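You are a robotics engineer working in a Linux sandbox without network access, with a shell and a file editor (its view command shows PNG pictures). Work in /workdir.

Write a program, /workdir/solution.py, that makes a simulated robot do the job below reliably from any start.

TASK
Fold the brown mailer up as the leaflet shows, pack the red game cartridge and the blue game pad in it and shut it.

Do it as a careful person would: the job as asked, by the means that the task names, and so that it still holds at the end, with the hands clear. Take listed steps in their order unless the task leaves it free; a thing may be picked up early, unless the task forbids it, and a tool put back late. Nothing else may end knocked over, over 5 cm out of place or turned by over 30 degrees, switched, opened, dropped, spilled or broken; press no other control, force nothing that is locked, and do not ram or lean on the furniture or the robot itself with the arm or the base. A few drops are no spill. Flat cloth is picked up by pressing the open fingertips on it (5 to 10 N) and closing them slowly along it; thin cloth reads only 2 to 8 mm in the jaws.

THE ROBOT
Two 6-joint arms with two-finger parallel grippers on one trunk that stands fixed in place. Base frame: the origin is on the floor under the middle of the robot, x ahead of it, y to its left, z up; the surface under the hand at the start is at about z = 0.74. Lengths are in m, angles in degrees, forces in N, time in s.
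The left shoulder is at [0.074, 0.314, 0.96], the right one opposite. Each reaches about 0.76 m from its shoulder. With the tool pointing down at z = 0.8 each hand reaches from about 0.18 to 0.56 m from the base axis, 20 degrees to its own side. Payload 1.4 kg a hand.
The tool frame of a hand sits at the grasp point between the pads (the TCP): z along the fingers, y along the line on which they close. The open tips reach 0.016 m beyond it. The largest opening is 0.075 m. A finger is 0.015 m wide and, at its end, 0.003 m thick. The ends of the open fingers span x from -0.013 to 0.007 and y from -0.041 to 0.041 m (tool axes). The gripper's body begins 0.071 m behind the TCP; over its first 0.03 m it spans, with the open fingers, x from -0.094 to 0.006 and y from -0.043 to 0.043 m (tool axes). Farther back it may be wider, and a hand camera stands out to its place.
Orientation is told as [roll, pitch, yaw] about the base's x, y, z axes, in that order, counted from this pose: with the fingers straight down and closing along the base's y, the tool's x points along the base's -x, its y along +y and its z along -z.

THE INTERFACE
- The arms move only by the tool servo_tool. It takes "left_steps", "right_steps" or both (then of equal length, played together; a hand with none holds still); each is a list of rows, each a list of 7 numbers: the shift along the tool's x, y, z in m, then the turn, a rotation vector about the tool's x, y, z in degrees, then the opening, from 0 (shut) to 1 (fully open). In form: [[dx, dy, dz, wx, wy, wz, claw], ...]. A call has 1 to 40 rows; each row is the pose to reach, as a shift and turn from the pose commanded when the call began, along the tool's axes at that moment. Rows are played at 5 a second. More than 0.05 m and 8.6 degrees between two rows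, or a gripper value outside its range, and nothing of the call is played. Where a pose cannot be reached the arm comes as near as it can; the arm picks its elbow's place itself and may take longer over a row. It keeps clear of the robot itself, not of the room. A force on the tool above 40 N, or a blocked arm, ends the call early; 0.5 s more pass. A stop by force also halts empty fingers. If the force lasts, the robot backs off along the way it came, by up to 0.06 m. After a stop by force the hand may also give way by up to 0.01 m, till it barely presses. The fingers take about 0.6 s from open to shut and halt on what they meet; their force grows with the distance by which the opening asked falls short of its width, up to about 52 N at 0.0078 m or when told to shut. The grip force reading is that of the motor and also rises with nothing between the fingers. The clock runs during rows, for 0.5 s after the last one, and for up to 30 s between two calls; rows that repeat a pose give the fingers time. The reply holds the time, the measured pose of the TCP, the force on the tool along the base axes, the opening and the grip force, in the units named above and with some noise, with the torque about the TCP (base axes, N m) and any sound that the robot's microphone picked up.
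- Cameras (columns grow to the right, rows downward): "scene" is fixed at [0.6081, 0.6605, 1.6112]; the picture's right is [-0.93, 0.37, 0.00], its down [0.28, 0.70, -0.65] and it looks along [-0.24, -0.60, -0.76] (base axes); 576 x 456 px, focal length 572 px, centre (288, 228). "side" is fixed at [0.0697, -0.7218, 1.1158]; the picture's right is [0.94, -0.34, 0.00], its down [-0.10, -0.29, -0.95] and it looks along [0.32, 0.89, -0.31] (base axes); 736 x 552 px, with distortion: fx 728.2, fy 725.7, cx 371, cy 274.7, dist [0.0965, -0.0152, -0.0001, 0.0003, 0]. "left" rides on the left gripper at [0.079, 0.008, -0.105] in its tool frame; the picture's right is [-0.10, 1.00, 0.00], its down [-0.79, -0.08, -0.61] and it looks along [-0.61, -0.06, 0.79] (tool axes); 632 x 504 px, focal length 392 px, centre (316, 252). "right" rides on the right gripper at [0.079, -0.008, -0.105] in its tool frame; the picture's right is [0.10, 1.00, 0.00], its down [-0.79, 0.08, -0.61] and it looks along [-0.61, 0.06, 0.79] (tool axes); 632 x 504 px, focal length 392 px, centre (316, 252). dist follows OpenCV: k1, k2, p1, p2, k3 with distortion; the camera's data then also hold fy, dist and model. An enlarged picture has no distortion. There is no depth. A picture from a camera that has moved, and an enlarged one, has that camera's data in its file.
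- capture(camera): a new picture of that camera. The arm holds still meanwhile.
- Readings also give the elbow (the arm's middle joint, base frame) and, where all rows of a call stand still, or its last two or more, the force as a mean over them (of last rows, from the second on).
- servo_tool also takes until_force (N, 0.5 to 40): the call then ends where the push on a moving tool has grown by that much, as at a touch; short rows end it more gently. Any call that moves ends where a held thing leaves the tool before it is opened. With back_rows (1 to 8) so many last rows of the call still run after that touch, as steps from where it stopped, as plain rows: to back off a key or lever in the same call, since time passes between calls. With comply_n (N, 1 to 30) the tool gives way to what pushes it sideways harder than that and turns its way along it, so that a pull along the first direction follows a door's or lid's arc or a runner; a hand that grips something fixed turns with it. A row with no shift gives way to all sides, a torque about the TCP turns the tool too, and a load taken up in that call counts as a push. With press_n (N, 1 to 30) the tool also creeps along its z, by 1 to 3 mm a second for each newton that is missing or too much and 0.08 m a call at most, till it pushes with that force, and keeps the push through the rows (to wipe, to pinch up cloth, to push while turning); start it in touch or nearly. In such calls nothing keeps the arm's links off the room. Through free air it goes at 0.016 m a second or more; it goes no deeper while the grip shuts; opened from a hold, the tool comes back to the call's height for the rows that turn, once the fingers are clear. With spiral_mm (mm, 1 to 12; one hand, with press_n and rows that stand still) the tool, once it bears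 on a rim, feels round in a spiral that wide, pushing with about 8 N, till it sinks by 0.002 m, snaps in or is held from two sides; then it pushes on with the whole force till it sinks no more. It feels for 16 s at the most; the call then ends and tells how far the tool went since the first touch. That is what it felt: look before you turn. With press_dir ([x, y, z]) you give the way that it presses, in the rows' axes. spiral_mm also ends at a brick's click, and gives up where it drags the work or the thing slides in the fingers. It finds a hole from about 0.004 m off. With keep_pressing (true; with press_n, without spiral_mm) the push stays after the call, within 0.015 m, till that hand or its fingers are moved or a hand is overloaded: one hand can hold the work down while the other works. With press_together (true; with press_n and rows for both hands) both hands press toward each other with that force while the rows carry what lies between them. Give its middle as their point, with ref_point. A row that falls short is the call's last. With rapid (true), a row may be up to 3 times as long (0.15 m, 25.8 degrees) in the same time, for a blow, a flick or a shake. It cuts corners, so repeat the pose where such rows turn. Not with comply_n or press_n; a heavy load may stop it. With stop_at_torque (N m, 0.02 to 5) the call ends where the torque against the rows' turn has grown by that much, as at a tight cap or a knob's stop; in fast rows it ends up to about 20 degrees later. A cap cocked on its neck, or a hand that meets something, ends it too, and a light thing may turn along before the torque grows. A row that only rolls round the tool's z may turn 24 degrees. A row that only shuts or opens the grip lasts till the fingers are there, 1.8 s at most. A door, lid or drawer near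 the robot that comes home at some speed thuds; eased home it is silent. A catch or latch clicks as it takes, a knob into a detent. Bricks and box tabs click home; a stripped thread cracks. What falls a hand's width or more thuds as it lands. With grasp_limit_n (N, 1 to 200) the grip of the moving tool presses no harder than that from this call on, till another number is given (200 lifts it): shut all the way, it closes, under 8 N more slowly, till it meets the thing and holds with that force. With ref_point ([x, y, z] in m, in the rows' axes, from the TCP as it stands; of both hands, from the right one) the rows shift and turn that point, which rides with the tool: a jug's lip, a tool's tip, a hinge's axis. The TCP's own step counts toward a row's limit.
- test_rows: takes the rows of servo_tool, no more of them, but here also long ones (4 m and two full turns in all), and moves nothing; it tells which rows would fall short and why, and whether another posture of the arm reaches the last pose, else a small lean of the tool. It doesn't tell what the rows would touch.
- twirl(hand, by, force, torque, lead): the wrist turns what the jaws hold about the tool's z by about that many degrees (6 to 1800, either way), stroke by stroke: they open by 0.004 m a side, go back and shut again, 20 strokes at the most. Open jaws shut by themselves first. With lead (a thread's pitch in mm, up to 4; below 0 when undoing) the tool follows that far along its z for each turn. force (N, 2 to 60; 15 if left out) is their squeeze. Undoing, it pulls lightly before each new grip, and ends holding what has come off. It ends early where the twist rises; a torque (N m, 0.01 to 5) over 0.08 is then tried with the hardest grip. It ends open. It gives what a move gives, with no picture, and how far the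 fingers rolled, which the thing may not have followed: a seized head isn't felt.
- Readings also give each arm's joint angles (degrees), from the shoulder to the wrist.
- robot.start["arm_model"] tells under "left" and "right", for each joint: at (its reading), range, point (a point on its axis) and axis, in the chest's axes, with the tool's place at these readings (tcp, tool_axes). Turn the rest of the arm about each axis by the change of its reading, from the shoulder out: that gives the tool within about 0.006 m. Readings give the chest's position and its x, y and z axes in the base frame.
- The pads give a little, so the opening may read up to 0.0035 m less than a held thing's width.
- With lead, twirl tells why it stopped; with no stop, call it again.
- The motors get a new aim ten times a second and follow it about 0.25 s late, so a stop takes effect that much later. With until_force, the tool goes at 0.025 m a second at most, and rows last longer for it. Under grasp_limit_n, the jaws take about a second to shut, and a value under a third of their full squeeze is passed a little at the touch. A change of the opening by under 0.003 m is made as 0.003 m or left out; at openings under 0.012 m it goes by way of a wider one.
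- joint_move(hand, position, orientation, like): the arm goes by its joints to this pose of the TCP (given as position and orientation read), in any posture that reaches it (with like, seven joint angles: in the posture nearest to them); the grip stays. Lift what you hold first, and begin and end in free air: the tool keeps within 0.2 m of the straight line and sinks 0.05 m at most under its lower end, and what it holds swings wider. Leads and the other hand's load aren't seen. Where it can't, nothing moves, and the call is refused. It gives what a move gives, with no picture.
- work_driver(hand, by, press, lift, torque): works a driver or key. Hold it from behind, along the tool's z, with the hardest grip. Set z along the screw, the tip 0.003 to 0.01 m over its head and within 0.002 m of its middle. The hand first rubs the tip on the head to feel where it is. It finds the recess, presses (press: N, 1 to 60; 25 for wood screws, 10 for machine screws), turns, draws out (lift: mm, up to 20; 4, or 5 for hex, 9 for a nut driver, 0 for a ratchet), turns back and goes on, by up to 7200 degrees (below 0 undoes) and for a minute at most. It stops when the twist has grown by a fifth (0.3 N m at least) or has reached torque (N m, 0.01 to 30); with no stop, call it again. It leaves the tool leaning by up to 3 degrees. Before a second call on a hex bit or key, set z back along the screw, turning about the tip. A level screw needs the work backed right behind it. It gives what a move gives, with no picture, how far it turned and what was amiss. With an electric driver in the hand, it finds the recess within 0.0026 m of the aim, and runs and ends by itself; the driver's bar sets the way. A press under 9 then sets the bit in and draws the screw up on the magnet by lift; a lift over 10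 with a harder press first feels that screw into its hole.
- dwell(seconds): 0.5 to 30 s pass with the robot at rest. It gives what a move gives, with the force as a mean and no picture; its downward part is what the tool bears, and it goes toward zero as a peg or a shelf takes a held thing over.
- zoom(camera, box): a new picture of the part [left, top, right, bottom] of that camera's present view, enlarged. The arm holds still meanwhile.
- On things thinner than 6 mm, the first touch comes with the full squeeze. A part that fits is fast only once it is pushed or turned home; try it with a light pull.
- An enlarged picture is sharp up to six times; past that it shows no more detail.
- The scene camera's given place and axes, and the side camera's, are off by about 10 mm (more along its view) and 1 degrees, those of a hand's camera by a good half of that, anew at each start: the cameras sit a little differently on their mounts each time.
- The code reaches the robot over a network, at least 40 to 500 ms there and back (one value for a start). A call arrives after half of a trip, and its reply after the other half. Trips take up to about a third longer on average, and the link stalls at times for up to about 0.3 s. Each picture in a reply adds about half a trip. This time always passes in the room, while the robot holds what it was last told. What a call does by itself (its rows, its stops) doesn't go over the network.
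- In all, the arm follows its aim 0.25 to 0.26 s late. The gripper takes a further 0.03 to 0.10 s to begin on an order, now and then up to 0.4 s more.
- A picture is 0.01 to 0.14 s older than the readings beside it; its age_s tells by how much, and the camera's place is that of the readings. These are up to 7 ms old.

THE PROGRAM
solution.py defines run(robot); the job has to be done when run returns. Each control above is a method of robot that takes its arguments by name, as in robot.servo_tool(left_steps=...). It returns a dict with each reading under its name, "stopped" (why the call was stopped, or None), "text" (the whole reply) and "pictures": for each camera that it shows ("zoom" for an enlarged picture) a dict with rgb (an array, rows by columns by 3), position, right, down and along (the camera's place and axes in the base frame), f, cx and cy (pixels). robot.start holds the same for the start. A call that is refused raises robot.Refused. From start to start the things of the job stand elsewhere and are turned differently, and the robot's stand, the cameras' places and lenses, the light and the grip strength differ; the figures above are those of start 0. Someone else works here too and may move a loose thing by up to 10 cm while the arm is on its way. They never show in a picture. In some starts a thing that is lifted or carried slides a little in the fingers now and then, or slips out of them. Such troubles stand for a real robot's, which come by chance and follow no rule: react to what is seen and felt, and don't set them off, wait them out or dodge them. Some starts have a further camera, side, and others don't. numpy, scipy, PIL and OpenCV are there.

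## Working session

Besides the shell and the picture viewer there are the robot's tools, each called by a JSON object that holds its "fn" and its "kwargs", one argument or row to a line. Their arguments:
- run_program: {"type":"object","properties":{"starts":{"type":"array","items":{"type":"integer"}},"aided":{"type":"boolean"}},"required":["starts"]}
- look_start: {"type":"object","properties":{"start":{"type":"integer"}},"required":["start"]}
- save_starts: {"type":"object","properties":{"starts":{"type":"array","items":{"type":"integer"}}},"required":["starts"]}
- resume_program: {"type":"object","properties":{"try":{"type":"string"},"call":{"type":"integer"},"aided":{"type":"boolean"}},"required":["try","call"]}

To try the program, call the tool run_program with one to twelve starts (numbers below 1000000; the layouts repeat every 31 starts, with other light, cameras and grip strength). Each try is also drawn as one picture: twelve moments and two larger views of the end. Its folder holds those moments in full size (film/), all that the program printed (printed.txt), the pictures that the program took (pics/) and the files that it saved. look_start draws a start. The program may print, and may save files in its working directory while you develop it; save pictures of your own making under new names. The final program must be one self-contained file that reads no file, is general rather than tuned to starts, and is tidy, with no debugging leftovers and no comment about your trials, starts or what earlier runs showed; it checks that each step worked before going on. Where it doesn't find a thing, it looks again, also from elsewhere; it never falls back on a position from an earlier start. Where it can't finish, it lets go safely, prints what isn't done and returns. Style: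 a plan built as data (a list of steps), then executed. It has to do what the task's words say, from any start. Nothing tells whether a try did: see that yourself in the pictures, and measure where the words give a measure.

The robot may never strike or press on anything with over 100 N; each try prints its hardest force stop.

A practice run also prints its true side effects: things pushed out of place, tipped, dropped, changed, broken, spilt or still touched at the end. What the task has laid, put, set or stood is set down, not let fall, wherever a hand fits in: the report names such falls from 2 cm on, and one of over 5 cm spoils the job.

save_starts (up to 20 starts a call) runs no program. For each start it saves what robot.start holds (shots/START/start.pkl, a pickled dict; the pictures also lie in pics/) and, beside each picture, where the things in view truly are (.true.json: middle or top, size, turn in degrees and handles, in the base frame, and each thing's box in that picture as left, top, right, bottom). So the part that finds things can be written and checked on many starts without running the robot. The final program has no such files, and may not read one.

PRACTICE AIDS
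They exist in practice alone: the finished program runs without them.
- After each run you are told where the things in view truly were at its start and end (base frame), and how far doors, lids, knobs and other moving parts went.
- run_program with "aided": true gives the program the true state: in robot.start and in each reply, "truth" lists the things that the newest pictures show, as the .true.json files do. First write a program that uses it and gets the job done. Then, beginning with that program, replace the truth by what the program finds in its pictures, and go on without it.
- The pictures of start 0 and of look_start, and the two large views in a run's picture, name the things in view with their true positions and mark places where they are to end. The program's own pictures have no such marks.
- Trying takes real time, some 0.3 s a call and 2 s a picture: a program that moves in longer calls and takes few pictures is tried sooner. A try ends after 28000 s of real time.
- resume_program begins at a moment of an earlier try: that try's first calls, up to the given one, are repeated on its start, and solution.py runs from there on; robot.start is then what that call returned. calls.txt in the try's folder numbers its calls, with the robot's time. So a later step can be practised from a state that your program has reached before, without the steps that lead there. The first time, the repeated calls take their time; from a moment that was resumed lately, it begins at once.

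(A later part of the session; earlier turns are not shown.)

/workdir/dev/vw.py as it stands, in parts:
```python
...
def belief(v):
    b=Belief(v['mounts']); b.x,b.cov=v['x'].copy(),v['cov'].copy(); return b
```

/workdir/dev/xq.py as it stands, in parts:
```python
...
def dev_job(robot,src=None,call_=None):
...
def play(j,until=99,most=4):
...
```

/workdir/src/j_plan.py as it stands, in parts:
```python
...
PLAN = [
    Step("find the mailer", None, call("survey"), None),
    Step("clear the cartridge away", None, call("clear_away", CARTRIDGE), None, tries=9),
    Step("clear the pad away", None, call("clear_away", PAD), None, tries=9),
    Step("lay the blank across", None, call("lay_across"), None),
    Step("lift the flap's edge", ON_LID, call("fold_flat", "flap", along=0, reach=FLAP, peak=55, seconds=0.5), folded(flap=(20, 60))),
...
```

View /workdir/pics/m.png

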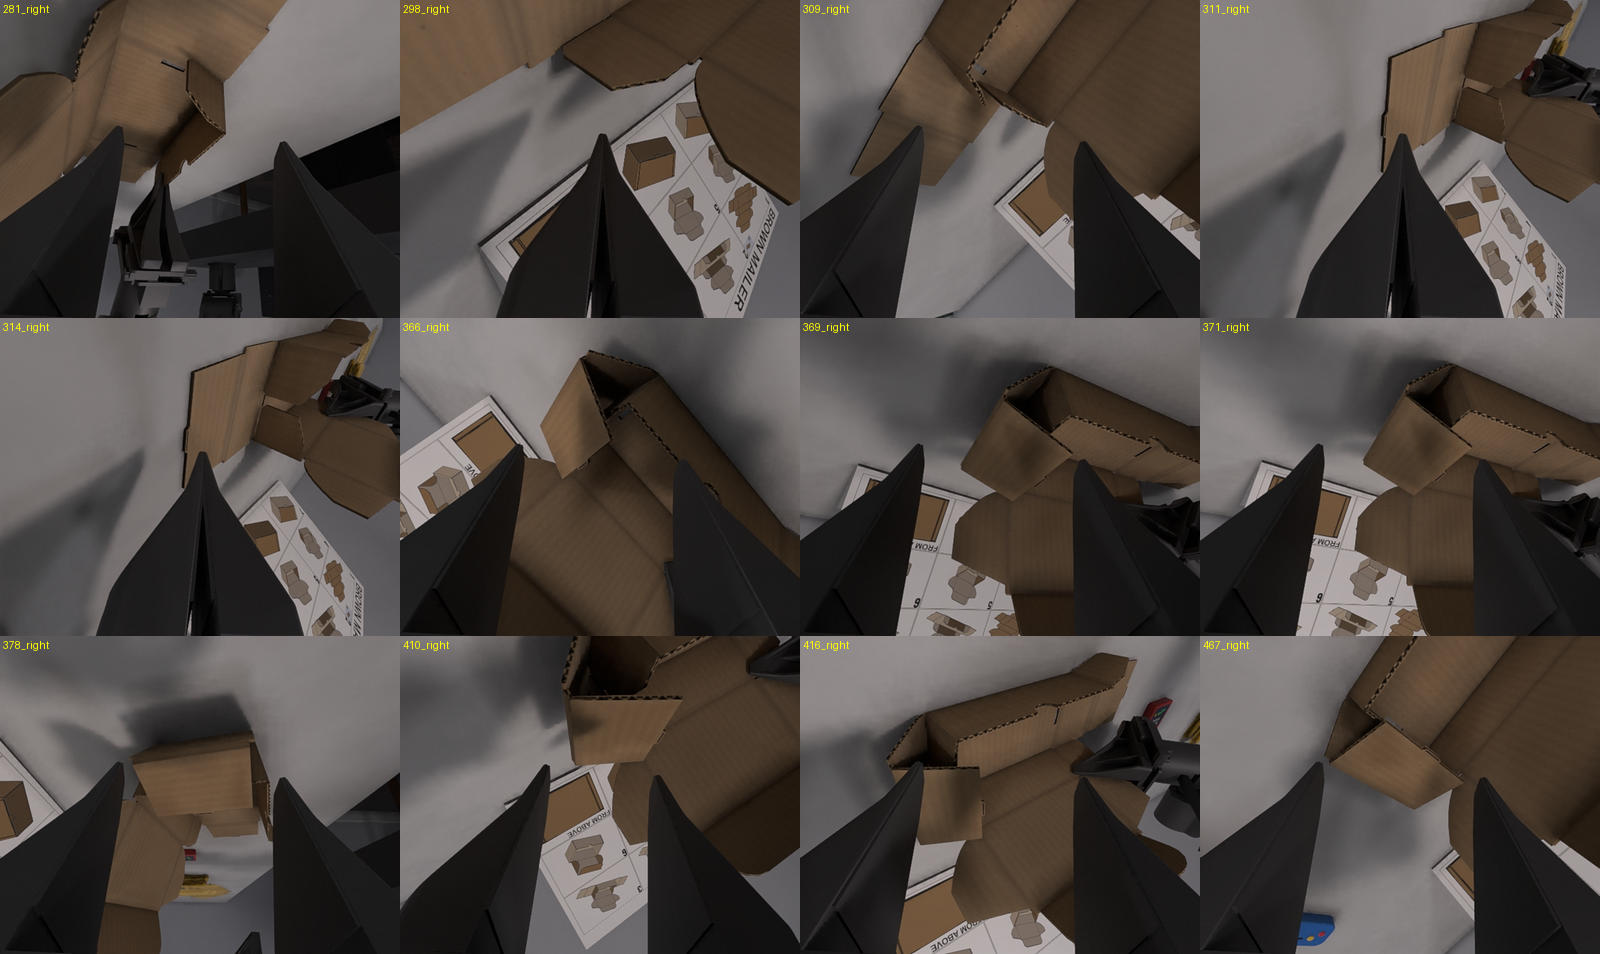

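```bash
cd /workdir && cat > dev/y11.py <<'EOF'
from xq import *
def run(robot):
    j=dev_job(robot); j.teach=False
    PLAN[12]=PLAN[12]._replace(tries=2)
    play(j,1)
    x=j.belief.x[0]
    play(j,13 if x<340 else 8 if x<450 else 99)
EOF
python3 dev/mk.py xq.py y11.py; sed -n '/def raise_back/,/# ---/p' src/g_fold.py; sed -n '/def on_lid/,$p' src/i_shut.py
```

```text
2176 lines
    def raise_back(self):
        """Lift the lid by its flap, and the back wall with it."""
        hand, crease = self.hand_at("back"), self.crease("back")
        at = lambda x, z, slope=34: beside(crease, x, z, slope, self.near_side(crease))
        over = lambda a: at(*polar(np.interp(a, (2, 14), (182, 179)), a), np.interp(a, (5, 90), (34, 50)))
        self.approach(hand, at(198, 11), 0, crease[:3, :3] @ (17, 0, 13))
        self.hands.go(hand, at(182, 6), *[Stop(over(a), None, (0, 0, 1.2)) for a in (4, 7, 11, 16, 22)], pace=8, rest=0)
        self.sweep(hand, crease, over, 22, 101, 1.2, 3, 28)
        self.hands.wait(6)
        self.hands.go(hand, *map(over, np.linspace(101, 45, 6)), over(45) @ shift(z=-50), pace=20, rest=0)
        self.let_go()
        self.belief.expect("back", 46, 6)
        self.belief.expect("lid", 1, 2)
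        self.belief.jostle(2, 1)

    # ------------------------------------------------------------ moving the mailer
    def on_lid(self, hand, x, z, slope, opening, force=0.0):
        """The open fingers across the lid's crease, the hind tip at (x, z) of that crease."""
        return down(beside(self.crease("lid"), x, z, slope, -OUTWARD[hand], 20, opening) @ shift(-6), force, opening)

    @staticmethod
    def wedge(lid, flap, off=0.0):
        """Place, slope and opening of fingers that have one tip on the lid and the other on the flap."""
        slope = np.interp(lid, (0, 20, 67), (14, 10, 27))
        front = np.add(polar(LID, lid), polar(35, lid + flap, CARD / 2 + off))
        across, normal = np.array(polar(0, slope, 1)), np.array(polar(0, lid, 1))
        opening = min((CARD / 2 + off - front @ normal) / (across @ normal), OPEN)
        return *(front + opening * across), slope, opening

    def back_up(self, hand):
        """Set the shut fingers behind the back wall, so that the mailer cannot slide away."""
        side = OUTWARD[hand]
        behind = lambda y: self.belief.mailer() @ pointing((0, y, 34), (0.93 * side, 0.12, 0.35), (0, -1, 0))
        self.approach(hand, behind(66), 0, self.belief.mailer()[:3, :3] @ (20 * side, 12, 12))
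        self.hands.settle(hand, behind(66), 1.5)
        self.hands.go(hand, self.hands.lead(hand, behind(66)) @ behind(56), pace=4)
        self.hands.settle(hand, behind(56), 1.5, 1)
        self.hold = Hold(hand, behind(66), 0, False)
        self.note(hand, f"backs {place(inverse(self.belief.mailer()) @ self.hands.pose(hand), (0, 0, TIP))}")  # dev

    def shut_lid(self, hand):
        """One fingertip keeps the flap bent while the other tips the lid, until the flap is behind the front wall."""
        hands, bent = self.hands, 118
        wedge = lambda lid, flap, off=0.0: self.on_lid(hand, *self.wedge(lid, flap, off), np.interp(flap, (60, 100), (0, 2.5)))
        lid, flap = self.belief.angle("lid"), self.belief.angle("flap")
        start = wedge(lid, flap, 8)
        self.approach(hand, start.pose, start.grip, (0, 0, 20))
        way = ((lid + 2, 65, 3), (lid + 4, 80, 1), (lid + 6, 95), (lid + 10, 108), (max(25, lid + 11), 114), (max(38, lid + 12), bent), (50, bent))
        hands.go(hand, *[wedge(*stop) for stop in way], pace=5)
        hands.settle(hand, wedge(50, bent).pose, 1.5)
        self.note(hand, "settled")  # dev
        lead = hands.lead(hand, wedge(50, bent).pose)
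        hands.go(hand, *[Stop(lead @ wedge(a, bent).pose, wedge(a, bent).grip) for a in (58, 58, 66)], pace=4, rest=3)
        self.note(hand, "in")  # dev
        along = norm(self.wedge(66, bent)[:2])
        press = lambda angle, slope, opening, force: self.on_lid(hand, *polar(along, angle, CARD / 2), slope, opening, force)
        hands.go(hand, press(67, 14, 52, 4), press(70, 5, OPEN, 4), pace=6)
        self.note(hand, "opened")  # dev
        hands.go(hand, press(80, 5, OPEN, 6), press(90, 5, OPEN, 8), press(90, 5, OPEN, 12), pace=5)
        self.note(hand, "down")  # dev
        hands.wait(8)
        above = [shift(z=z) @ press(90, 5, OPEN, 0).pose for z in (0, 40, 60, 80, 100, 115)]
        hands.go(hand, *[pose for pose in above if hands.room(hand, pose) > 2])
        self.let_go()
        self.belief.expect("lid", 88, 4)
        self.belief.expect("flap", 91, 2)
        self.note(hand, "shut")  # dev

    def check_shut(self):
        """Make sure that the lid stays down. If it does not, the flap has sprung back as well."""
        try:
            self.check({"lid": (82, 100)})
        except Trouble:
            if self.belief.angle("lid") < 70:
                self.belief.expect("flap", 63, 5)
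            raise
```

{"fn": "run_program", "kwargs": {
  "starts": [191,192,197],
  "aided": true
}}

```text
start 191: the program ran to its end; ended at 733 s after 329 calls; force stops 0; side effects: post box back is still touched; post box lid is still touched; post box left dust is still touched; post box left back ear is still touched; picture: runs/077_start191/film.png
truly, at the start (base frame, m): brown mailer middle [0.294, -0.028, 0.741], turned -103.0 degrees; red game cartridge middle [0.41, 0.248, 0.748], turned -61.0 degrees; brown mailer inside top [0.298, -0.029, 0.743], turned -103.0 degrees; blue game pad middle [0.48, -0.279, 0.748], turned -91.0 degrees; brown mailer left outer wall middle [0.319, 0.082, 0.741], turned to -0.0 degrees (shut 90.0, open 0.0); brown mailer right back ear middle [0.346, -0.144, 0.741], turned to 0.0 degrees (shut 90.0, open 0.0); brown mailer left wall top middle [0.327, 0.113, 0.741], turned to -0.0 degrees (shut 90.0, open 0.0); brown mailer left inner wall middle [0.334, 0.144, 0.741], turned to -0.0 degrees (shut 90.0, open 0.0); brown mailer right lid wing middle [0.424, -0.153, 0.741], turned to 0.0 degrees (shut 90.0, open 0.0); brown mailer left front ear middle [0.242, 0.088, 0.741], turned to -0.0 degrees (shut 90.0, open 0.0); brown mailer left back ear middle [0.391, 0.054, 0.741], turned to 0.0 degrees (shut 90.0, open 0.0); brown mailer right wall top middle [0.262, -0.169, 0.741], turned to -0.0 degrees (shut 90.0, open 0.0); brown mailer right inner wall middle [0.255, -0.2, 0.741], turned to -0.0 degrees (shut 90.0, open 0.0); brown mailer right outer wall middle [0.269, -0.138, 0.741], turned to -0.0 degrees (shut 90.0, open 0.0); brown mailer front wall middle [0.219, -0.011, 0.741], turned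 to 0.0 degrees (shut 90.0, open 0.0); brown mailer back wall middle [0.371, -0.045, 0.741], turned to -0.0 degrees (shut 90.0, open 0.0)
truly, at the end (base frame, m): brown mailer middle [0.402, 0.026, 0.742], turned -84.0 degrees; red game cartridge middle [0.41, 0.36, 0.748], turned -86.0 degrees; brown mailer inside top [0.406, 0.027, 0.743], turned -84.0 degrees; blue game pad middle [0.487, -0.333, 0.748], turned -86.0 degrees; brown mailer left back ear middle [0.441, 0.132, 0.769], turned to 0.2 degrees (shut 90.0, open 0.0); brown mailer left lid wing middle [0.444, 0.124, 0.847], turned to 0.7 degrees (shut 90.0, open 0.0); brown mailer left outer wall middle [0.39, 0.138, 0.742], turned to 0.9 degrees (shut 90.0, open 0.0); brown mailer back wall middle [0.452, 0.032, 0.771], turned to 88.0 degrees (shut 90.0, open 0.0); brown mailer right lid wing middle [0.465, -0.06, 0.847], turned to 0.6 degrees (shut 90.0, open 0.0); brown mailer right wall top middle [0.411, -0.054, 0.8], turned to 82.8 degrees (shut 90.0, open 0.0); brown mailer lid middle [0.455, 0.032, 0.847], turned to -0.2 degrees (shut 90.0, open 0.0); brown mailer left wall top middle [0.386, 0.17, 0.743], turned to 1.2 degrees (shut 90.0, open 0.0); brown mailer left front ear middle [0.335, 0.119, 0.769], turned to -18.5 degrees (shut 90.0, open 0.0); brown mailer right front ear middle [0.383, -0.057, 0.77], turned to 89.4 degrees (shut 90.0, open 0.0); brown mailer right outer wall middle [0.411, -0.057, 0.771], turned to 89.5 degrees (shut 90.0, open 0.0); brown mailer right inner wall middle [0.411, -0.05, 0.772], turned to 96.4 degrees (shut 90.0, open 0.0)
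truly, parts that move: brown mailer left outer wall turns from 90 (shut) to 0 (open) degrees: -0 at the start, -0.1 to 7.8 on the way, 0.9 at the end; brown mailer right back ear turns from 90 (shut) to 0 (open) degrees: 0 at the start, 0 to 139.8 on the way, 89.4 at the end; brown mailer left wall top turns from 90 (shut) to 0 (open) degrees: -0 at the start, -0 to 6.1 on the way, 1.2 at the end; brown mailer left inner wall turns from 90 (shut) to 0 (open) degrees: -0 at the start, -0 to 0.5 on the way, 0.5 at the end; brown mailer right lid wing turns from 90 (shut) to 0 (open) degrees: 0 at the start, 0 to 0.8 on the way, 0.6 at the end; brown mailer left front ear turns from 90 (shut) to 0 (open) degrees: -0 at the start, -48.4 to -0 on the way, -18.5 at the end; brown mailer left back ear turns from 90 (shut) to 0 (open) degrees: 0 at the start, -10.4 to 1.5 on the way, 0.2 at the end; brown mailer right wall top turns from 90 (shut) to 0 (open) degrees: -0 at the start, -0 to 99.1 on the way, 82.8 at the end
ok 1
ok 13

start 192: the program ran to its end; ended at 345 s after 175 calls; force stops 0; side effects: none; picture: runs/077_start192/film.png
truly, at the start (base frame, m): brown mailer middle [0.382, -0.158, 0.741], turned -97.0 degrees; red game cartridge middle [0.489, 0.054, 0.748], turned 25.0 degrees; brown mailer inside top [0.386, -0.158, 0.743], turned -97.0 degrees; blue game pad middle [0.473, -0.368, 0.748], turned -60.0 degrees; folded yellow t-shirt middle [0.536, 0.625, 0.771], turned -89.0 degrees; folded yellow t-shirt middle [0.528, 0.617, 0.75], turned -91.0 degrees; brown mailer right inner wall middle [0.36, -0.333, 0.741], turned to -0.0 degrees (shut 90.0, open 0.0); brown mailer right wall top middle [0.364, -0.301, 0.741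], turned to -0.0 degrees (shut 90.0, open 0.0); brown mailer right front ear middle [0.293, -0.249, 0.741], turned to -0.0 degrees (shut 90.0, open 0.0); brown mailer right outer wall middle [0.368, -0.269, 0.741], turned to -0.0 degrees (shut 90.0, open 0.0); brown mailer left inner wall middle [0.403, 0.017, 0.741], turned to -0.0 degrees (shut 90.0, open 0.0)
truly, at the end (base frame, m): brown mailer middle [0.356, -0.006, 0.741], turned -179.0 degrees; red game cartridge middle [0.498, 0.337, 0.748], turned 89.0 degrees; brown mailer inside top [0.356, -0.01, 0.743], turned -179.0 degrees; blue game pad middle [0.495, -0.38, 0.748], turned -90.0 degrees; brown mailer right lid wing middle [0.265, -0.13, 0.818], turned to 0.4 degrees (shut 90.0, open 0.0); brown mailer tuck flap middle [0.359, -0.167, 0.877], turned to 28.9 degrees (shut 90.0, open 0.0); brown mailer lid middle [0.358, -0.128, 0.818], turned to 1.0 degrees (shut 90.0, open 0.0); brown mailer right back ear middle [0.256, -0.077, 0.761], turned to 0.2 degrees (shut 90.0, open 0.0); brown mailer back wall middle [0.357, -0.076, 0.762], turned to 45.8 degrees (shut 90.0, open 0.0); brown mailer right outer wall middle [0.243, -0.009, 0.742], turned to 0.6 degrees (shut 90.0, open 0.0); brown mailer right wall top middle [0.211, -0.009, 0.742], turned to -0.0 degrees (shut 90.0, open 0.0); brown mailer right inner wall middle [0.179, -0.01, 0.742], turned to -0.0 degrees (shut 90.0, open 0.0); brown mailer left lid wing middle [0.451, -0.126, 0.818], turned to 0.2 degrees (shut 90.0, open 0.0); brown mailer right front ear middle [0.255, 0.049, 0.769], turned to -24.0 degrees (shut 90.0, open 0.0); brown mailer front wall middle [0.355, 0.043, 0.77], turned to 89.9 degrees (shut 90.0, open 0.0); brown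 mailer left back ear middle [0.458, -0.072, 0.761], turned to 0.2 degrees (shut 90.0, open 0.0)
truly, parts that move: brown mailer right inner wall turns from 90 (shut) to 0 (open) degrees: -0 at the start, -0 to -0 on the way, -0 at the end; brown mailer right wall top turns from 90 (shut) to 0 (open) degrees: -0 at the start, -0 to -0 on the way, -0 at the end; brown mailer right front ear turns from 90 (shut) to 0 (open) degrees: -0 at the start, -46.8 to -0 on the way, -24 at the end; brown mailer right outer wall turns from 90 (shut) to 0 (open) degrees: -0 at the start, -0.1 to 0.7 on the way, 0.6 at the end; brown mailer left inner wall turns from 90 (shut) to 0 (open) degrees: -0 at the start, -0 to 0.1 on the way, 0 at the end; brown mailer left wall top turns from 90 (shut) to 0 (open) degrees: -0 at the start, -0 to -0 on the way, 0 at the end; brown mailer left front ear turns from 90 (shut) to 0 (open) degrees: -0 at the start, -46.8 to -0 on the way, -24 at the end; brown mailer left outer wall turns from 90 (shut) to 0 (open) degrees: -0 at the start, -0 to 0.2 on the way, 0 at the end
ok 1
ok 8

start 197: the program ran to its end; ended at 1157 s after 560 calls; force stops 0; side effects: none; picture: runs/077_start197/film.png
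truly, at the start (base frame, m): brown mailer middle [0.517, -0.023, 0.741], turned 129.0 degrees; red game cartridge middle [0.653, 0.237, 0.748], turned -9.0 degrees; brown mailer inside top [0.514, -0.025, 0.743], turned 129.0 degrees; blue game pad middle [0.764, -0.232, 0.748], turned -73.0 degrees; brown mailer tuck flap middle [0.341, -0.166, 0.741], turned to -0.0 degrees (shut 90.0, open 0.0); brown mailer lid middle [0.397, -0.12, 0.741], turned to -0.0 degrees (shut 90.0, open 0.0); brown mailer left lid wing middle [0.456, -0.192, 0.741], turned to 0.0 degrees (shut 90.0, open 0.0); brown mailer right lid wing middle [0.338, -0.048, 0.741], turned to 0.0 degrees (shut 90.0, open 0.0); brown mailer back wall middle [0.456, -0.072, 0.741], turned to -0.0 degrees (shut 90.0, open 0.0); brown mailer left back ear middle [0.522, -0.149, 0.741], turned to 0.0 degrees (shut 90.0, open 0.0); brown mailer right inner wall middle [0.405, 0.114, 0.741], turned to 0.0 degrees (shut 90.0, open 0.0); brown mailer right back ear middle [0.394, 0.007, 0.741], turned to 0.0 degrees (shut 90.0, open 0.0); brown mailer right wall top middle [0.425, 0.09, 0.741], turned to -0.0 degrees (shut 90.0, open 0.0); brown mailer right outer wall middle [0.446, 0.065, 0.741], turned to -0.0 degrees (shut 90.0, open 0.0); brown mailer left outer wall middle [0.588, -0.11, 0.741], turned to -0.0 degrees (shut 90.0, open 0.0); brown mailer left wall top middle [0.609, -0.135, 0.741], turned to -0.0 degrees (shut 90.0, open 0.0)
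truly, at the end (base frame, m): brown mailer middle [0.425, 0.002, 0.741], turned -90.0 degrees; red game cartridge middle [0.435, -0.005, 0.751], turned 179.0 degrees; brown mailer inside top [0.429, 0.002, 0.743], turned -90.0 degrees; blue game pad middle [0.424, 0.003, 0.767], turned 1.0 degrees; brown mailer left wall top middle [0.425, 0.082, 0.8], turned to 88.3 degrees (shut 90.0, open 0.0); brown mailer left front ear middle [0.397, 0.082, 0.769], turned to 89.4 degrees (shut 90.0, open 0.0); brown mailer right wall top middle [0.425, -0.079, 0.8], turned to 87.1 degrees (shut 90.0, open 0.0); brown mailer left outer wall middle [0.425, 0.085, 0.771], turned to 89.5 degrees (shut 90.0, open 0.0); brown mailer right front ear middle [0.397, -0.078, 0.769], turned to 89.4 degrees (shut 90.0, open 0.0); brown mailer left inner wall middle [0.425, 0.078, 0.772], turned to 91.0 degrees (shut 90.0, open 0.0); brown mailer left lid wing middle [0.427, 0.072, 0.776], turned to 93.6 degrees (shut 90.0, open 0.0); brown mailer right outer wall middle [0.425, -0.082, 0.771], turned to 89.5 degrees (shut 90.0, open 0.0); brown mailer right inner wall middle [0.425, -0.075, 0.772], turned to 92.2 degrees (shut 90.0, open 0.0); brown mailer left back ear middle [0.453, 0.082, 0.769], turned to 89.4 degrees (shut 90.0, open 0.0); brown mailer right lid wing middle [0.426, -0.071, 0.776], turned to 88.9 degrees (shut 90.0, open 0.0); brown mailer right back ear middle [0.452, -0.079, 0.769], turned to 89.4 degrees (shut 90.0, open 0.0)
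truly, parts that move: brown mailer tuck flap turns from 90 (shut) to 0 (open) degrees: -0 at the start, -0 to 118.9 on the way, 88.1 at the end; brown mailer lid turns from 90 (shut) to 0 (open) degrees: -0 at the start, -6.4 to 91.5 on the way, 91.5 at the end; brown mailer left lid wing turns from 90 (shut) to 0 (open) degrees: 0 at the start, -0.1 to 166.2 on the way, 93.6 at the end; brown mailer right lid wing turns from 90 (shut) to 0 (open) degrees: 0 at the start, 0 to 148.7 on the way, 88.9 at the end; brown mailer back wall turns from 90 (shut) to 0 (open) degrees: -0 at the start, -0.1 to 128.4 on the way, 91.3 at the end; brown mailer left back ear turns from 90 (shut) to 0 (open) degrees: 0 at the start, -10.5 to 153.7 on the way, 89.4 at the end; brown mailer right inner wall turns from 90 (shut) to 0 (open) degrees: 0 at the start, 0 to 110.3 on the way, 92.2 at the end; brown mailer right back ear turns from 90 (shut) to 0 (open) degrees: 0 at the start, 0 to 139.6 on the way, 89.4 at the end
ok 1
ok 22
```

```bash
cd /workdir; sed -n '/== 9 /,$p' runs/077_start191/log.txt | cut -c1-190
```

```text
== 9 bend the back wall upright ck212 t=466 cpu=30 [404.  26. -84.] Lfroear -25 fro 91 bac 72 fla 30 Rfroear -25 
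  see#215 l q0.97 d[-0.4 -1.2 -0.1] e[ -5.9 -22.8  -3.5]
  #219 holds op2.6 | Loutwal 0.7 Lfroear -11.4 Lbacear -1.4 fro 89.9 bac 71.4 x 403 y 26 yaw -84 til 0
  see#221 r q0.78 d[-1.  -1.3  0.6] e[ -5.8 -24.   -3. ] Rfroear -14>-10~1.5(-24.7)!
  shifted
  see#223 r q0.79 d[ 0.4 -0.8 -0.3] e[ -5.5 -24.8  -3.2] Rfroear -10>-10~1.4(-24.7)!
  #224 behind r42 b-29 y-2 Fr-1.7 Ft-0.4 op0.0 | Lfroear -10.2
  #225 sweep 11 r40 b29 y-3 Fr-1.6 Ft1.3 op0.0 | Rfroear 26.4
  #226 sweep 69 r37 b77 y-3 Fr-0.5 Ft1.1 op0.0 | Rfroear 25.2
  #227 sweep 117 r33 b125 y-3 Fr0.2 Ft0.4 op0.0 | 
  #228 sweep 131 r31 b132 y-1 Fr0.3 Ft0.4 op0.0 | 
  #230 ear op0.0 | 
  see#232 r q0.98 d[ 1.2  0.  -0.1] e[ -4.3 -24.8  -3.3] Rfroear 84>26~0.7(25.2)
  see#234 r q0.95 d[-0.3 -0.1 -0. ] e[ -4.5 -24.9  -3.3] Rfroear 26>25~0.8(25.2)
fold the right front ear in: the right front ear stands at 25 degrees
  see#241 r q0.93 d[0.2 1.2 0.2] e[ -4.4 -23.7  -3.2] Rfroear 25>24~0.9(25.2)
  see#243 r q0.84 d[-0.5 -0.9 -0.1] e[ -4.8 -24.6  -3.2] Rfroear 24>25~0.7(25.2)
  see#248 l q0.96 d[-0.7  1.2  0.1] e[ -5.5 -23.4  -3.1]
  #251 holds op2.6 | Lfroear -15.9
  see#253 r q0.96 d[-1.7 -0.   0.2] e[ -7.2 -23.4  -2.9]
  #254 behind r40 b8 y-2 Fr-0.6 Ft0.3 op0.0 | 
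  #255 sweep 46 r34 b51 y-2 Fr-0.4 Ft1.7 op0.0 | Rfroear 60.7 y 27
  #256 sweep 91 r34 b93 y-1 Fr-0.3 Ft1.6 op0.0 | Rfroear 102
  #257 sweep 131 r32 b132 y-2 Fr0.3 Ft1.5 op0.0 | Rfroear 144.3
  #259 ear op0.0 | Rfroear 83.5 y 26
  see#261 r q0.98 d[ 1.4 -0.1  0. ] e[ -5.8 -24.5  -2.9] Rfroear 84>85~1.1(83.5)
== 10 fold the right front ear in ck261 t=568 cpu=39 [403.  27. -84.] Lfroear -16 fro 89 bac 71 fla 30? Rfroear 84 
  see#269 l q0.99 d[ 0.   1.2 -0.1] e[ -5.8 -22.4  -3. ]
  #273 holds op2.4 | Lfroear -18.3 Lbacear 0.1 fro 89 bac 87.9 y 27 yaw -83
  see#276 r q0.93 d[-1.4  0.  -0.1] e[ -7.2 -23.4  -4.1]
  #277 behind r41 b-22 y3 Fr-0.5 Ft-0.6 op0.0 | 
  #278 sweep 21 r31 b27 y-1 Fr0.1 Ft1.2 op0.0 | Rbacear 34.9 Lbacear 1.3 x 401 yaw -85
  #279 sweep 67 r30 b64 y-2 Fr1.4 Ft0.7 op0.0 | Rbacear 71.5 y 28
  #280 sweep 104 r30 b99 y-3 Fr0.7 Ft0.0 op0.0 | Rbacear 108.3 y 27 yaw -84
  #281 sweep 131 r30 b120 y-6 Fr0.1 Ft1.0 op0.0 | Rbacear 130.9 x 402
  #282 sweep 131 r32 b133 y1 Fr-0.2 Ft1.5 op0.0 | Rbacear 139.8
  #284 ear op0.0 | Rbacear 80.9 Lbacear 0.1 x 403 yaw -83
  see#286 r q0.83 d[-0.9  0.2 -0.1] e[ -8.  -23.2  -4.2] Rbacear 84>81~0.8(80.9)
== 11 fold the right back ear in ck286 t=628 cpu=49 [403.  27. -83.] Rbacear 81 Lfroear -18 fro 89? bac 88 fla 30? Rfroear 84 
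  see#289 r q0.92 d[-0.4 -2.3  0.7] e[ -8.4 -25.5  -2.5]
  shifted
  see#292 r q0.95 d[ 0.4 -0.4  0. ] e[ -8.  -25.9  -2.5]
  #293 tipped r153 b11 y-0 Fr-0.1 Ft-0.3 op0.0 | Loutwal 3.1 Lwaltop 6.1 y 28 til 10
  #295 lifted r99 b28 y1 Fr-0.3 Ft0.7 op0.0 | Loutwal 0.9 Lwaltop 1.3 Rwaltop 9.4 Rinnwal 8.5 Routwal 23.3 y 27 yaw -84 til 0
  #296 sweep 62 r99 b61 y2 Fr-0.1 Ft0.9 op0.0 | Rbacear 85 Rwaltop 7.9 Rinnwal 6.8 Routwal 55.6 Rfroear 85.2 Lwin 1
  #297 sweep 92 r99 b91 y-0 Fr-0.4 Ft0.9 op0.0 | Rbacear 89 Rwaltop 6.5 Rinnwal 5.6 Routwal 86.9 Rfroear 89 x 402
  #298 curled r41 b111 y2 Fr-4.3 Ft2.3 op28.6 | Rwaltop 98.6 Rinnwal 38.4 Routwal 90.1 fro 87.8
  #304 slide 7 0 z18 g5.1 op14.6 | Rwaltop 73.7 Rinnwal 98.8
  #305 slide 7 11 z15 g6.0 op14.6 | 
  #306 slide 7 18 z9 g6.8 op15.0 | Rinnwal 100
  #309 slide 200 0 z16 g31.8 op8.7 | Rinnwal 107.2
  #310 slide 200 11 z16 g30.7 op8.7 | 
  #311 slide 200 18 z15 g31.7 op8.7 | Rinnwal 106.3
  #314 slide 7 0 z18 g28.0 op8.8 | Rwaltop 77.6 Rinnwal 102.8 y 26
  #315 slide 7 11 z17 g28.7 op8.8 | 
  #316 slide 7 18 z16 g28.4 op8.8 | 
  #319 slide 200 0 z19 g9.3 op9.4 | Rwaltop 79.2 Rinnwal 101.2
   TEXT 320 ['heard: click']
  #320 slide 200 11 z18 g8.9 op9.4 | Rwaltop 80.5 Rinnwal 99.9
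  #323 up op22.3 | Rinnwal 98.8
  #326 pressed op0.0 | Rwaltop 82.8 Rinnwal 96.5
  see#329 r q0.9 d[ 0.6  0.3 -0.2] e[ -6.3 -24.6  -2.7] Routwal 90>90~0.4(89.5) Rwaltop 90>90~3.0(82.8)! Rinnwal 90>90~3.0(96.4)!
== 12 fold the right side ck329 t=732 cpu=52 [402.  26. -84.] Rbacear 89? Lfroear -18 Rwaltop 83 Rinnwal 96 Routwal 90 fro 88? bac 88 fla 30? Rfroear 89 
END ok 13 [402.  26. -84.] Rbacear 89? Lfroear -18 Rwaltop 83 Rinnwal 96 Routwal 90 fro 88? bac 88 fla 30? Rfroear 89
```

```bash
cd /workdir; cp dev/solution_076.py solution.py; awk '$1>=262 && $1<=286' runs/076_start191/calls.txt | awk '{printf "%s:%s%s ", $1,$2,($4=="servo_tool"?"":"("$4")")}'; echo; grep -h -B1 "curled" runs/06[2]*/log.txt runs/059*/log.txt runs/077_start197/log.txt | grep -v "^--" | grep curled | cut -c1-130 | head -50
```

```text
262:565.9 263:570.7(dwell) 264:573.0 265:575.8 266:576.0(capture) 267:580.4 268:580.7(capture) 269:582.6 270:583.8 271:584.0(capture) 272:587.4 273:590.2 274:593.3 275:595.9 276:598.3 277:599.6 278:606.2 279:607.9 280:609.0 281:610.1 282:611.3 283:613.7 284:615.7 285:620.0 286:623.3 
  #248 curled r40 b110 y2 Fr-4.1 Ft2.1 op27.8 | Rinnwal 44.3 Rwaltop 98.9 Routwal 89.9 fro 88.4
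  #329 curled r42 b111 y-3 Fr-4.7 Ft1.9 op27.6 | Lbacear 89.7 Loutwal 90.2 Lwaltop 99.2 Linnwal 41 x 394
  #250 curled r39 b107 y3 Fr-4.0 Ft1.9 op24.5 | Routwal 90.1 Rwaltop 99.2 Rinnwal 48.2 Rfroear 89.6
  #330 curled r37 b111 y-0 Fr-2.8 Ft1.5 op27.9 | Lbacear 89.4 Lwaltop 97.4 Linnwal 49
  #248 curled r39 b108 y2 Fr-4.0 Ft2.0 op27.8 | fro 88.4 Routwal 89.7 Rwaltop 98.7 Rinnwal 43.7 x 397 yaw -87
  #325 curled r39 b110 y-2 Fr-3.7 Ft1.8 op27.5 | Loutwal 89.9 Lwaltop 99 Lbacear 89.5 Linnwal 44.4 y 8 til 0
  #254 curled r39 b108 y1 Fr-4.2 Ft2.1 op25.7 | Rinnwal 46.9 Rwaltop 98.9 Routwal 90 yaw -87
  #319 curled r40 b108 y-1 Fr-4.6 Ft2.5 op27.5 | Linnwal 43.7 Lwaltop 98.6 Loutwal 89.4 Lbacear 89.4 til 0
  #226 curled r41 b107 y3 Fr-4.9 Ft2.4 op27.5 | Routwal 90.3 Rwaltop 99.4 Rinnwal 41.1 yaw -85
  #301 curled r41 b109 y-3 Fr-4.4 Ft2.2 op27.4 | Lbacear 89.6 Lwaltop 99.1 Linnwal 42.3 Loutwal 90.1 til 0
  #284 curled r39 b110 y1 Fr-4.0 Ft2.0 op28.1 | Rinnwal 45.7 Rwaltop 98.6 Routwal 89.7
  #347 curled r39 b108 y-1 Fr-4.1 Ft2.1 op28.3 | Linnwal 45.1 Lwaltop 98.5 Lbacear 89.5 til 0
  #260 curled r39 b109 y1 Fr-4.0 Ft1.9 op27.8 | Rinnwal 47.9 Rwaltop 96.6 Routwal 88.5
  #320 curled r43 b108 y-2 Fr-5.7 Ft2.8 op27.4 | Lbacear 89.6 Linnwal 39.2 Lwaltop 99.2 Loutwal 90.1 y 7 til 0
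  #264 curled r42 b108 y2 Fr-4.9 Ft2.3 op27.4 | Rinnwal 40 Rwaltop 99.5 Routwal 90.3 fro 88.9
  #327 curled r41 b107 y-2 Fr-4.9 Ft2.6 op27.7 | Lbacear 89.4 Loutwal 89.6 Lwaltop 98.7 Linnwal 42.3
  #241 curled r41 b105 y2 Fr-5.4 Ft2.6 op25.4 | Rinnwal 44.2 Rwaltop 99.4 Routwal 90.4 Rfroear 90 x 396
  #305 curled r39 b108 y-2 Fr-3.9 Ft1.9 op24.4 | Lbacear 89.5 Loutwal 90 Lwaltop 99 Linnwal 50.3 til 0
  #238 curled r42 b109 y4 Fr-4.5 Ft2.0 op27.1 | Rbacear 90 Rfroear 90 Routwal 90.4 Rwaltop 99.5 Rinnwal 41
  #306 curled r40 b109 y-3 Fr-4.0 Ft1.9 op27.3 | Lbacear 90 Loutwal 90.4 Lwaltop 99.4 Linnwal 43.1 y -7 til 0
  #250 curled r40 b108 y0 Fr-4.7 Ft2.4 op27.6 | Routwal 89.6 Rinnwal 43.7 Rwaltop 98.8 x 408 yaw -84 til 0
  #323 curled r39 b108 y-1 Fr-4.0 Ft1.9 op25.5 | Linnwal 47 Lwaltop 98.8 Loutwal 89.9 Lbacear 89.5
  #236 curled r40 b107 y1 Fr-5.0 Ft2.4 op25.4 | Lbacear 0.2 Rfroear 90 Routwal 90.4 Rbacear 90 Rinnwal 44.5 Rwaltop 99.3 x 396 yaw
  #298 curled r40 b109 y-2 Fr-4.2 Ft2.0 op28.6 | Loutwal 90.3 Lwaltop 98.7 Linnwal 41.6 Lbacear 89.7 til 0
  #335 curled r40 b107 y3 Fr-4.3 Ft2.0 op25.3 | Routwal 90.3 Rwaltop 99.4 Rinnwal 45.9
  #398 curled r39 b108 y-3 Fr-4.2 Ft1.9 op27.4 | Lwaltop 98.9 Loutwal 90 Linnwal 44 Lbacear 89.5
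  #374 curled r38 b108 y1 Fr-3.6 Ft1.8 op25.6 | Rinnwal 48.6 Rwaltop 98.8
  #439 curled r41 b109 y-1 Fr-5.0 Ft2.4 op27.4 | Linnwal 42.6 Lwaltop 98.9 Lbacear 89.5
  #269 curled r39 b109 y2 Fr-4.0 Ft1.9 op27.6 | Rinnwal 44 Rwaltop 99.2 fro 87.6 Routwal 90.4
  #351 curled r38 b108 y-1 Fr-4.0 Ft1.8 op25.5 | Linnwal 48.1 Lwaltop 98.4 Loutwal 89.4 Lbacear 89.4
  #271 curled r42 b107 y3 Fr-5.0 Ft2.4 op27.5 | Rinnwal 41 Rwaltop 99.2 Routwal 90.3 x 408 yaw -87
  #349 curled r39 b110 y0 Fr-4.0 Ft2.0 op28.6 | Lbacear 89.8 Lwaltop 98.9 Linnwal 43.8 x 405 y -7 til 0
  #234 curled r41 b109 y2 Fr-4.7 Ft2.2 op27.5 | Lbacear 0.1 Routwal 90.1 Rinnwal 42.4 Rwaltop 99.1 x 394 til 0
  #302 curled r41 b109 y-3 Fr-4.2 Ft1.9 op25.2 | Loutwal 90.3 Lwaltop 99.3 Linnwal 46.4 Lbacear 89.7 y 8
  #250 curled r42 b110 y3 Fr-4.6 Ft2.6 op28.3 | Routwal 90.1 Rwaltop 98.7 Rinnwal 41.5 y 9
  #334 curled r41 b108 y-2 Fr-5.2 Ft2.4 op25.4 | Loutwal 90.4 Lwaltop 99.3 Linnwal 44.4 Lbacear 90 til 0
  #255 curled r40 b109 y2 Fr-4.2 Ft2.1 op27.4 | Rinnwal 43.2 Rwaltop 99.3 Routwal 90.4 Rfroear 90.4 fro 89.3 yaw -88
  #326 curled r40 b110 y-2 Fr-4.4 Ft2.1 op27.6 | Linnwal 41.8 Lwaltop 99.1 Loutwal 90.4 Lbacear 89.9
  #245 curled r40 b108 y2 Fr-4.6 Ft2.2 op27.6 | Rinnwal 42.7 Rwaltop 98.8 Routwal 89.7 x 398 yaw -86 til 0
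  #325 curled r40 b107 y-2 Fr-4.9 Ft2.3 op25.5 | Linnwal 46.3 Lwaltop 99.2 Lbacear 89.6 Loutwal 90.1
  #265 curled r40 b108 y1 Fr-4.3 Ft1.9 op27.6 | Rwaltop 98.9 Rinnwal 43.5
  #338 curled r41 b106 y-1 Fr-6.1 Ft3.1 op27.6 | Lwaltop 98.6 Linnwal 41.9 Lbacear 89.4 til 0
  #295 curled r40 b107 y1 Fr-4.7 Ft2.6 op27.4 | Routwal 89.9 Rinnwal 44 Rwaltop 98.9 x 404 y 25
  #366 curled r42 b109 y-2 Fr-5.1 Ft2.2 op27.4 | Loutwal 90.3 Lwaltop 99.3 Linnwal 41.5 Lbacear 89.8
  #270 curled r43 b110 y2 Fr-5.0 Ft2.3 op27.5 | Rinnwal 41.2 Rbacear 90 Rwaltop 99.5 Rfroear 90
  #355 curled r40 b109 y-2 Fr-3.9 Ft2.0 op27.4 | Loutwal 89.9 Lwaltop 98.9 Linnwal 44.6
```

```bash
cd /workdir && sed -n '/== 6 /,/== 7 /p' runs/077_start192/log.txt | cut -c1-170; awk '$1>=140 && $1<=185' runs/076_start192/calls.txt | awk '{printf "%s:%s%s ", $1,$2,($4=="servo_tool"?"":"("$4")")}'; echo; sed -n '56,72p' src/g_fold.py; sed -n '/== 20 /,$p' runs/077_start197/log.txt | cut -c1-170
```

```text
== 6 bend the front wall upright ck150 t=288 cpu=17 [ 356.   -6. -179.] Rfroear -24 Lfroear -24 fro 90 fla 29? 
  see#154 l q0.98 d[-1.5  0.2 -0.1] e[ 4.5  1.3 -0.1]
  see#160 r q0.97 d[-0.4  0.7  0.5] e[4.1 2.  0.4]
  shifted
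  see#163 r q0.97 d[-0.6  0.6  0.1] e[3.4 2.6 0.6]
  #166 sweep 50 r179 b50 y2 Fr-0.0 Ft1.1 op0.0 | Rfroear -24 Lfroear -24 fro 89.9 bac 36.2 lid 12.5 fla 35.6 x 356 y -6
  #167 sweep 78 r182 b79 y1 Fr-0.8 Ft0.9 op0.0 | bac 64.1
  #168 sweep 101 r183 b101 y-0 Fr-1.2 Ft1.9 op0.0 | bac 87.3 lid 10.9
  see#175 r q0.95 d[ 1.  -0.  -0.4] e[4.5 2.6 0.1] bac 46>45~0.9(45.8)
== 7 raise the back wall ck175 t=344 cpu=20 [ 356.   -6. -179.] Rfroear -24 Lfroear -24? fro 90 bac 46 fla 29 
140:264.2 141:271.8(dwell) 142:276.8 143:277.6 144:279.1 145:280.3 146:284.4 147:284.5(capture) 148:289.3 149:293.9 150:294.8 151:294.9(capture) 152:296.4 153:297.4 154:298.4 155:300.4 156:301.2(joint_move) 157:305.3 158:310.1 159:310.2(capture) 160:313.5 161:313.5(capture) 162:315.9 163:316.0(capture) 164:321.5 165:322.5 166:322.5(capture) 167:324.0 168:325.2 169:325.9(joint_move) 170:328.8 171:329.7 172:329.8(capture) 173:331.5 174:335.0 175:338.0 176:340.9 177:343.3 178:349.9(dwell) 179:353.3 180:354.2 181:355.4 182:360.0 183:364.7 184:364.8(capture) 185:367.9 
    def press(self, hand, spot, yaw, lean, toward, opening, force):
        """Hold the mailer down with the fingertips at a spot of its own frame."""
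        pose = upright(spot, yaw, lean, toward)
        lowest = place(pose, [(x, y * (opening / 2 + 3), TIP) for x in (-6, 6) for y in (-1, 1)])[:, 2].min()
        pose = self.belief.mailer() @ shift(z=spot[2] - lowest) @ pose
        self.approach(hand, shift(z=4) @ pose, opening, (0, 0, 16))
        self.hands.go(hand, down(pose, force), pace=20, rest=0)
        self.hold = Hold(hand, pose, force, False)

    def press_flat(self, panel, x, y, yaw, lean, toward, opening, force):
        """The same on the blank as it lies across, by the hand that is far from a panel; x counts away from the robot."""
        hand = OTHER[self.hand_at(panel)]
        if cos(self.heading()) < 0:
            x, yaw, toward = -x, 180 - yaw, 180 - toward
        askew = wrap(2 * self.heading()) / 2
        self.press(hand, (x, y, CARD), yaw - askew, lean, toward - askew, opening, force)

== 20 bend the flap in ck507 t=1037 cpu=66 [424.  -1. -84.] fla 60 Lwin 98 Rwin 87 bac 89 Lbacear 89 Rinnwal 92? Rbacear 89? Rwaltop 87 Routwal 90? Loutwal 90 Lwaltop 88 
shut the lid: the right hand cannot reach [504. -23. 792.]
  see#510 r q0.66 d[ 0.9  0.3 -0.6] e[-2.6  3.5 -0.1] lid -2>-2~1.3(-0.5)
  see#512 r q0.94 d[-0.6 -0.  -0. ] e[-3.2  3.4 -0.1] lid -2>-2~1.1(-0.5)
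  see#514 r q0.97 d[0.  0.2 0. ] e[-3.2  3.6 -0.1] lid -2>-3~1.1(-0.5) fla 61>62~0.9(60.1) Rwin 87>87~0.6(87.4) Lwin 99>99~0.8(98.3)
  see#518 l q0.98 d[-1.2 -0.1  0.2] e[-4.4  3.6  0.1]
  see#527 l q0.9 d[ 0.2 -2.7  0.2] e[-4.2  3.3  1. ]
  see#531 r q0.94 d[ 0.9  1.9 -0.1] e[-3.2  5.1  1. ]
  shifted
  see#536 r q0.91 d[-0.3  0.4 -0.1] e[-3.5  5.5  0.9]
  #540 backs [-0.2 56.6 34.9] op0.0 | y 1 yaw -91
  see#543 l q1.0 d[-0.6 -0.7 -0.1] e[-3.   4.8  0.8]
  #548 settled op36.5 | fla 115.8 lid 52.8 bac 91 x 426
  #549 in op41.1 | fla 118.9 lid 67.3 Lwin 93.6 Rwin 88.4 x 427 y 0 yaw -90
  #550 opened op75.0 | fla 105.4 lid 65.1 x 426 y 1
  #551 down op75.0 | fla 88 lid 91.5 x 425 y 2
  #555 shut op75.0 | 
  see#557 l q1.0 d[0.  0.  0.4] e[-4.   3.8  0.2] lid 88>92~0.6(91.5) Lwin 100>100~1.4(93.6)!
== 21 shut the lid ck557 t=1147 cpu=80 [425.   2. -90.] fla 88? lid 92 Lwin 94 Rwin 89 bac 91 Lbacear 89 Rinnwal 92 Rbacear 89 Rwaltop 87 Routwal 90 Loutwal 90? Lwaltop 8
END ok 22 [425.   2. -90.] fla 88? lid 92? Lwin 94 Rwin 89 bac 91? Lbacear 89 Rinnwal 92 Rbacear 89 Rwaltop 87 Routwal 90 Loutwal 90 Lwaltop 88 Rfroear 89 fro 89? Lfroear
```

```bash
cd /workdir && ls dev | tail -50 && cmp solution.py dev/solution_076.py; wc -l solution.py dev/solution_076.py; ls runs | tail -20
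```

```text
vw.py
w1.py
w10.py
w11.py
w12.py
w13.py
w14.py
w15.py
w16.py
w17.py
w18.py
w19.py
w2.py
w20.py
w21.py
w22.py
w23.py
w24.py
w3.py
w4.py
w5.py
w6.py
w7.py
w8.py
w9.py
x0.py
x1.py
x2.py
x3.py
x4.py
x5.py
x6.py
x7.py
x7lib.py
x8.py
x8lib.py
x9.py
xp.py
xq.py
y1.py
y10.py
y11.py
y2.py
y3.py
y4.py
y5.py
y6.py
y7.py
y8.py
y9.py
  2048 solution.py
  2048 dev/solution_076.py
  4096 total
073_start181
073_start182
073_start183
074_start120
075_start120
076_start184
076_start185
076_start186
076_start187
076_start188
076_start189
076_start190
076_start191
076_start192
076_start193
076_start194
076_start197
077_start191
077_start192
077_start197
```

```bash
cd /workdir && ls dev/src 2>/dev/null || ls src; cat dev/mk.py
```

```text
a_geom.py
b_model.py
c_see.py
d_belief.py
e_hands.py
f_job.py
g_fold.py
h_pack.py
i_shut.py
j_plan.py
z_run.py
#!/usr/bin/env python3
"""mk.py [extra dev files]: src/*.py + extras -> solution.py"""
import sys,glob,re,py_compile
parts=sorted(glob.glob('/workdir/src/[a-y]_*.py'))+(['/workdir/dev/'+f for f in sys.argv[1:]] if sys.argv[1:] else glob.glob('/workdir/src/z_*.py'))
out='\n\n'.join(re.sub(r'^from ([a-z]_\w+|xp|xq|x\w+lib) import \*\n+','',open(f).read(),flags=re.M) for f in parts)
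if not sys.argv[1:]: out=''.join(l for l in out.splitlines(True) if not l.rstrip().endswith('# dev'))
open('/workdir/solution.py','w').write(out); py_compile.compile('/workdir/solution.py',doraise=True); print(len(out.splitlines()),'lines')
```

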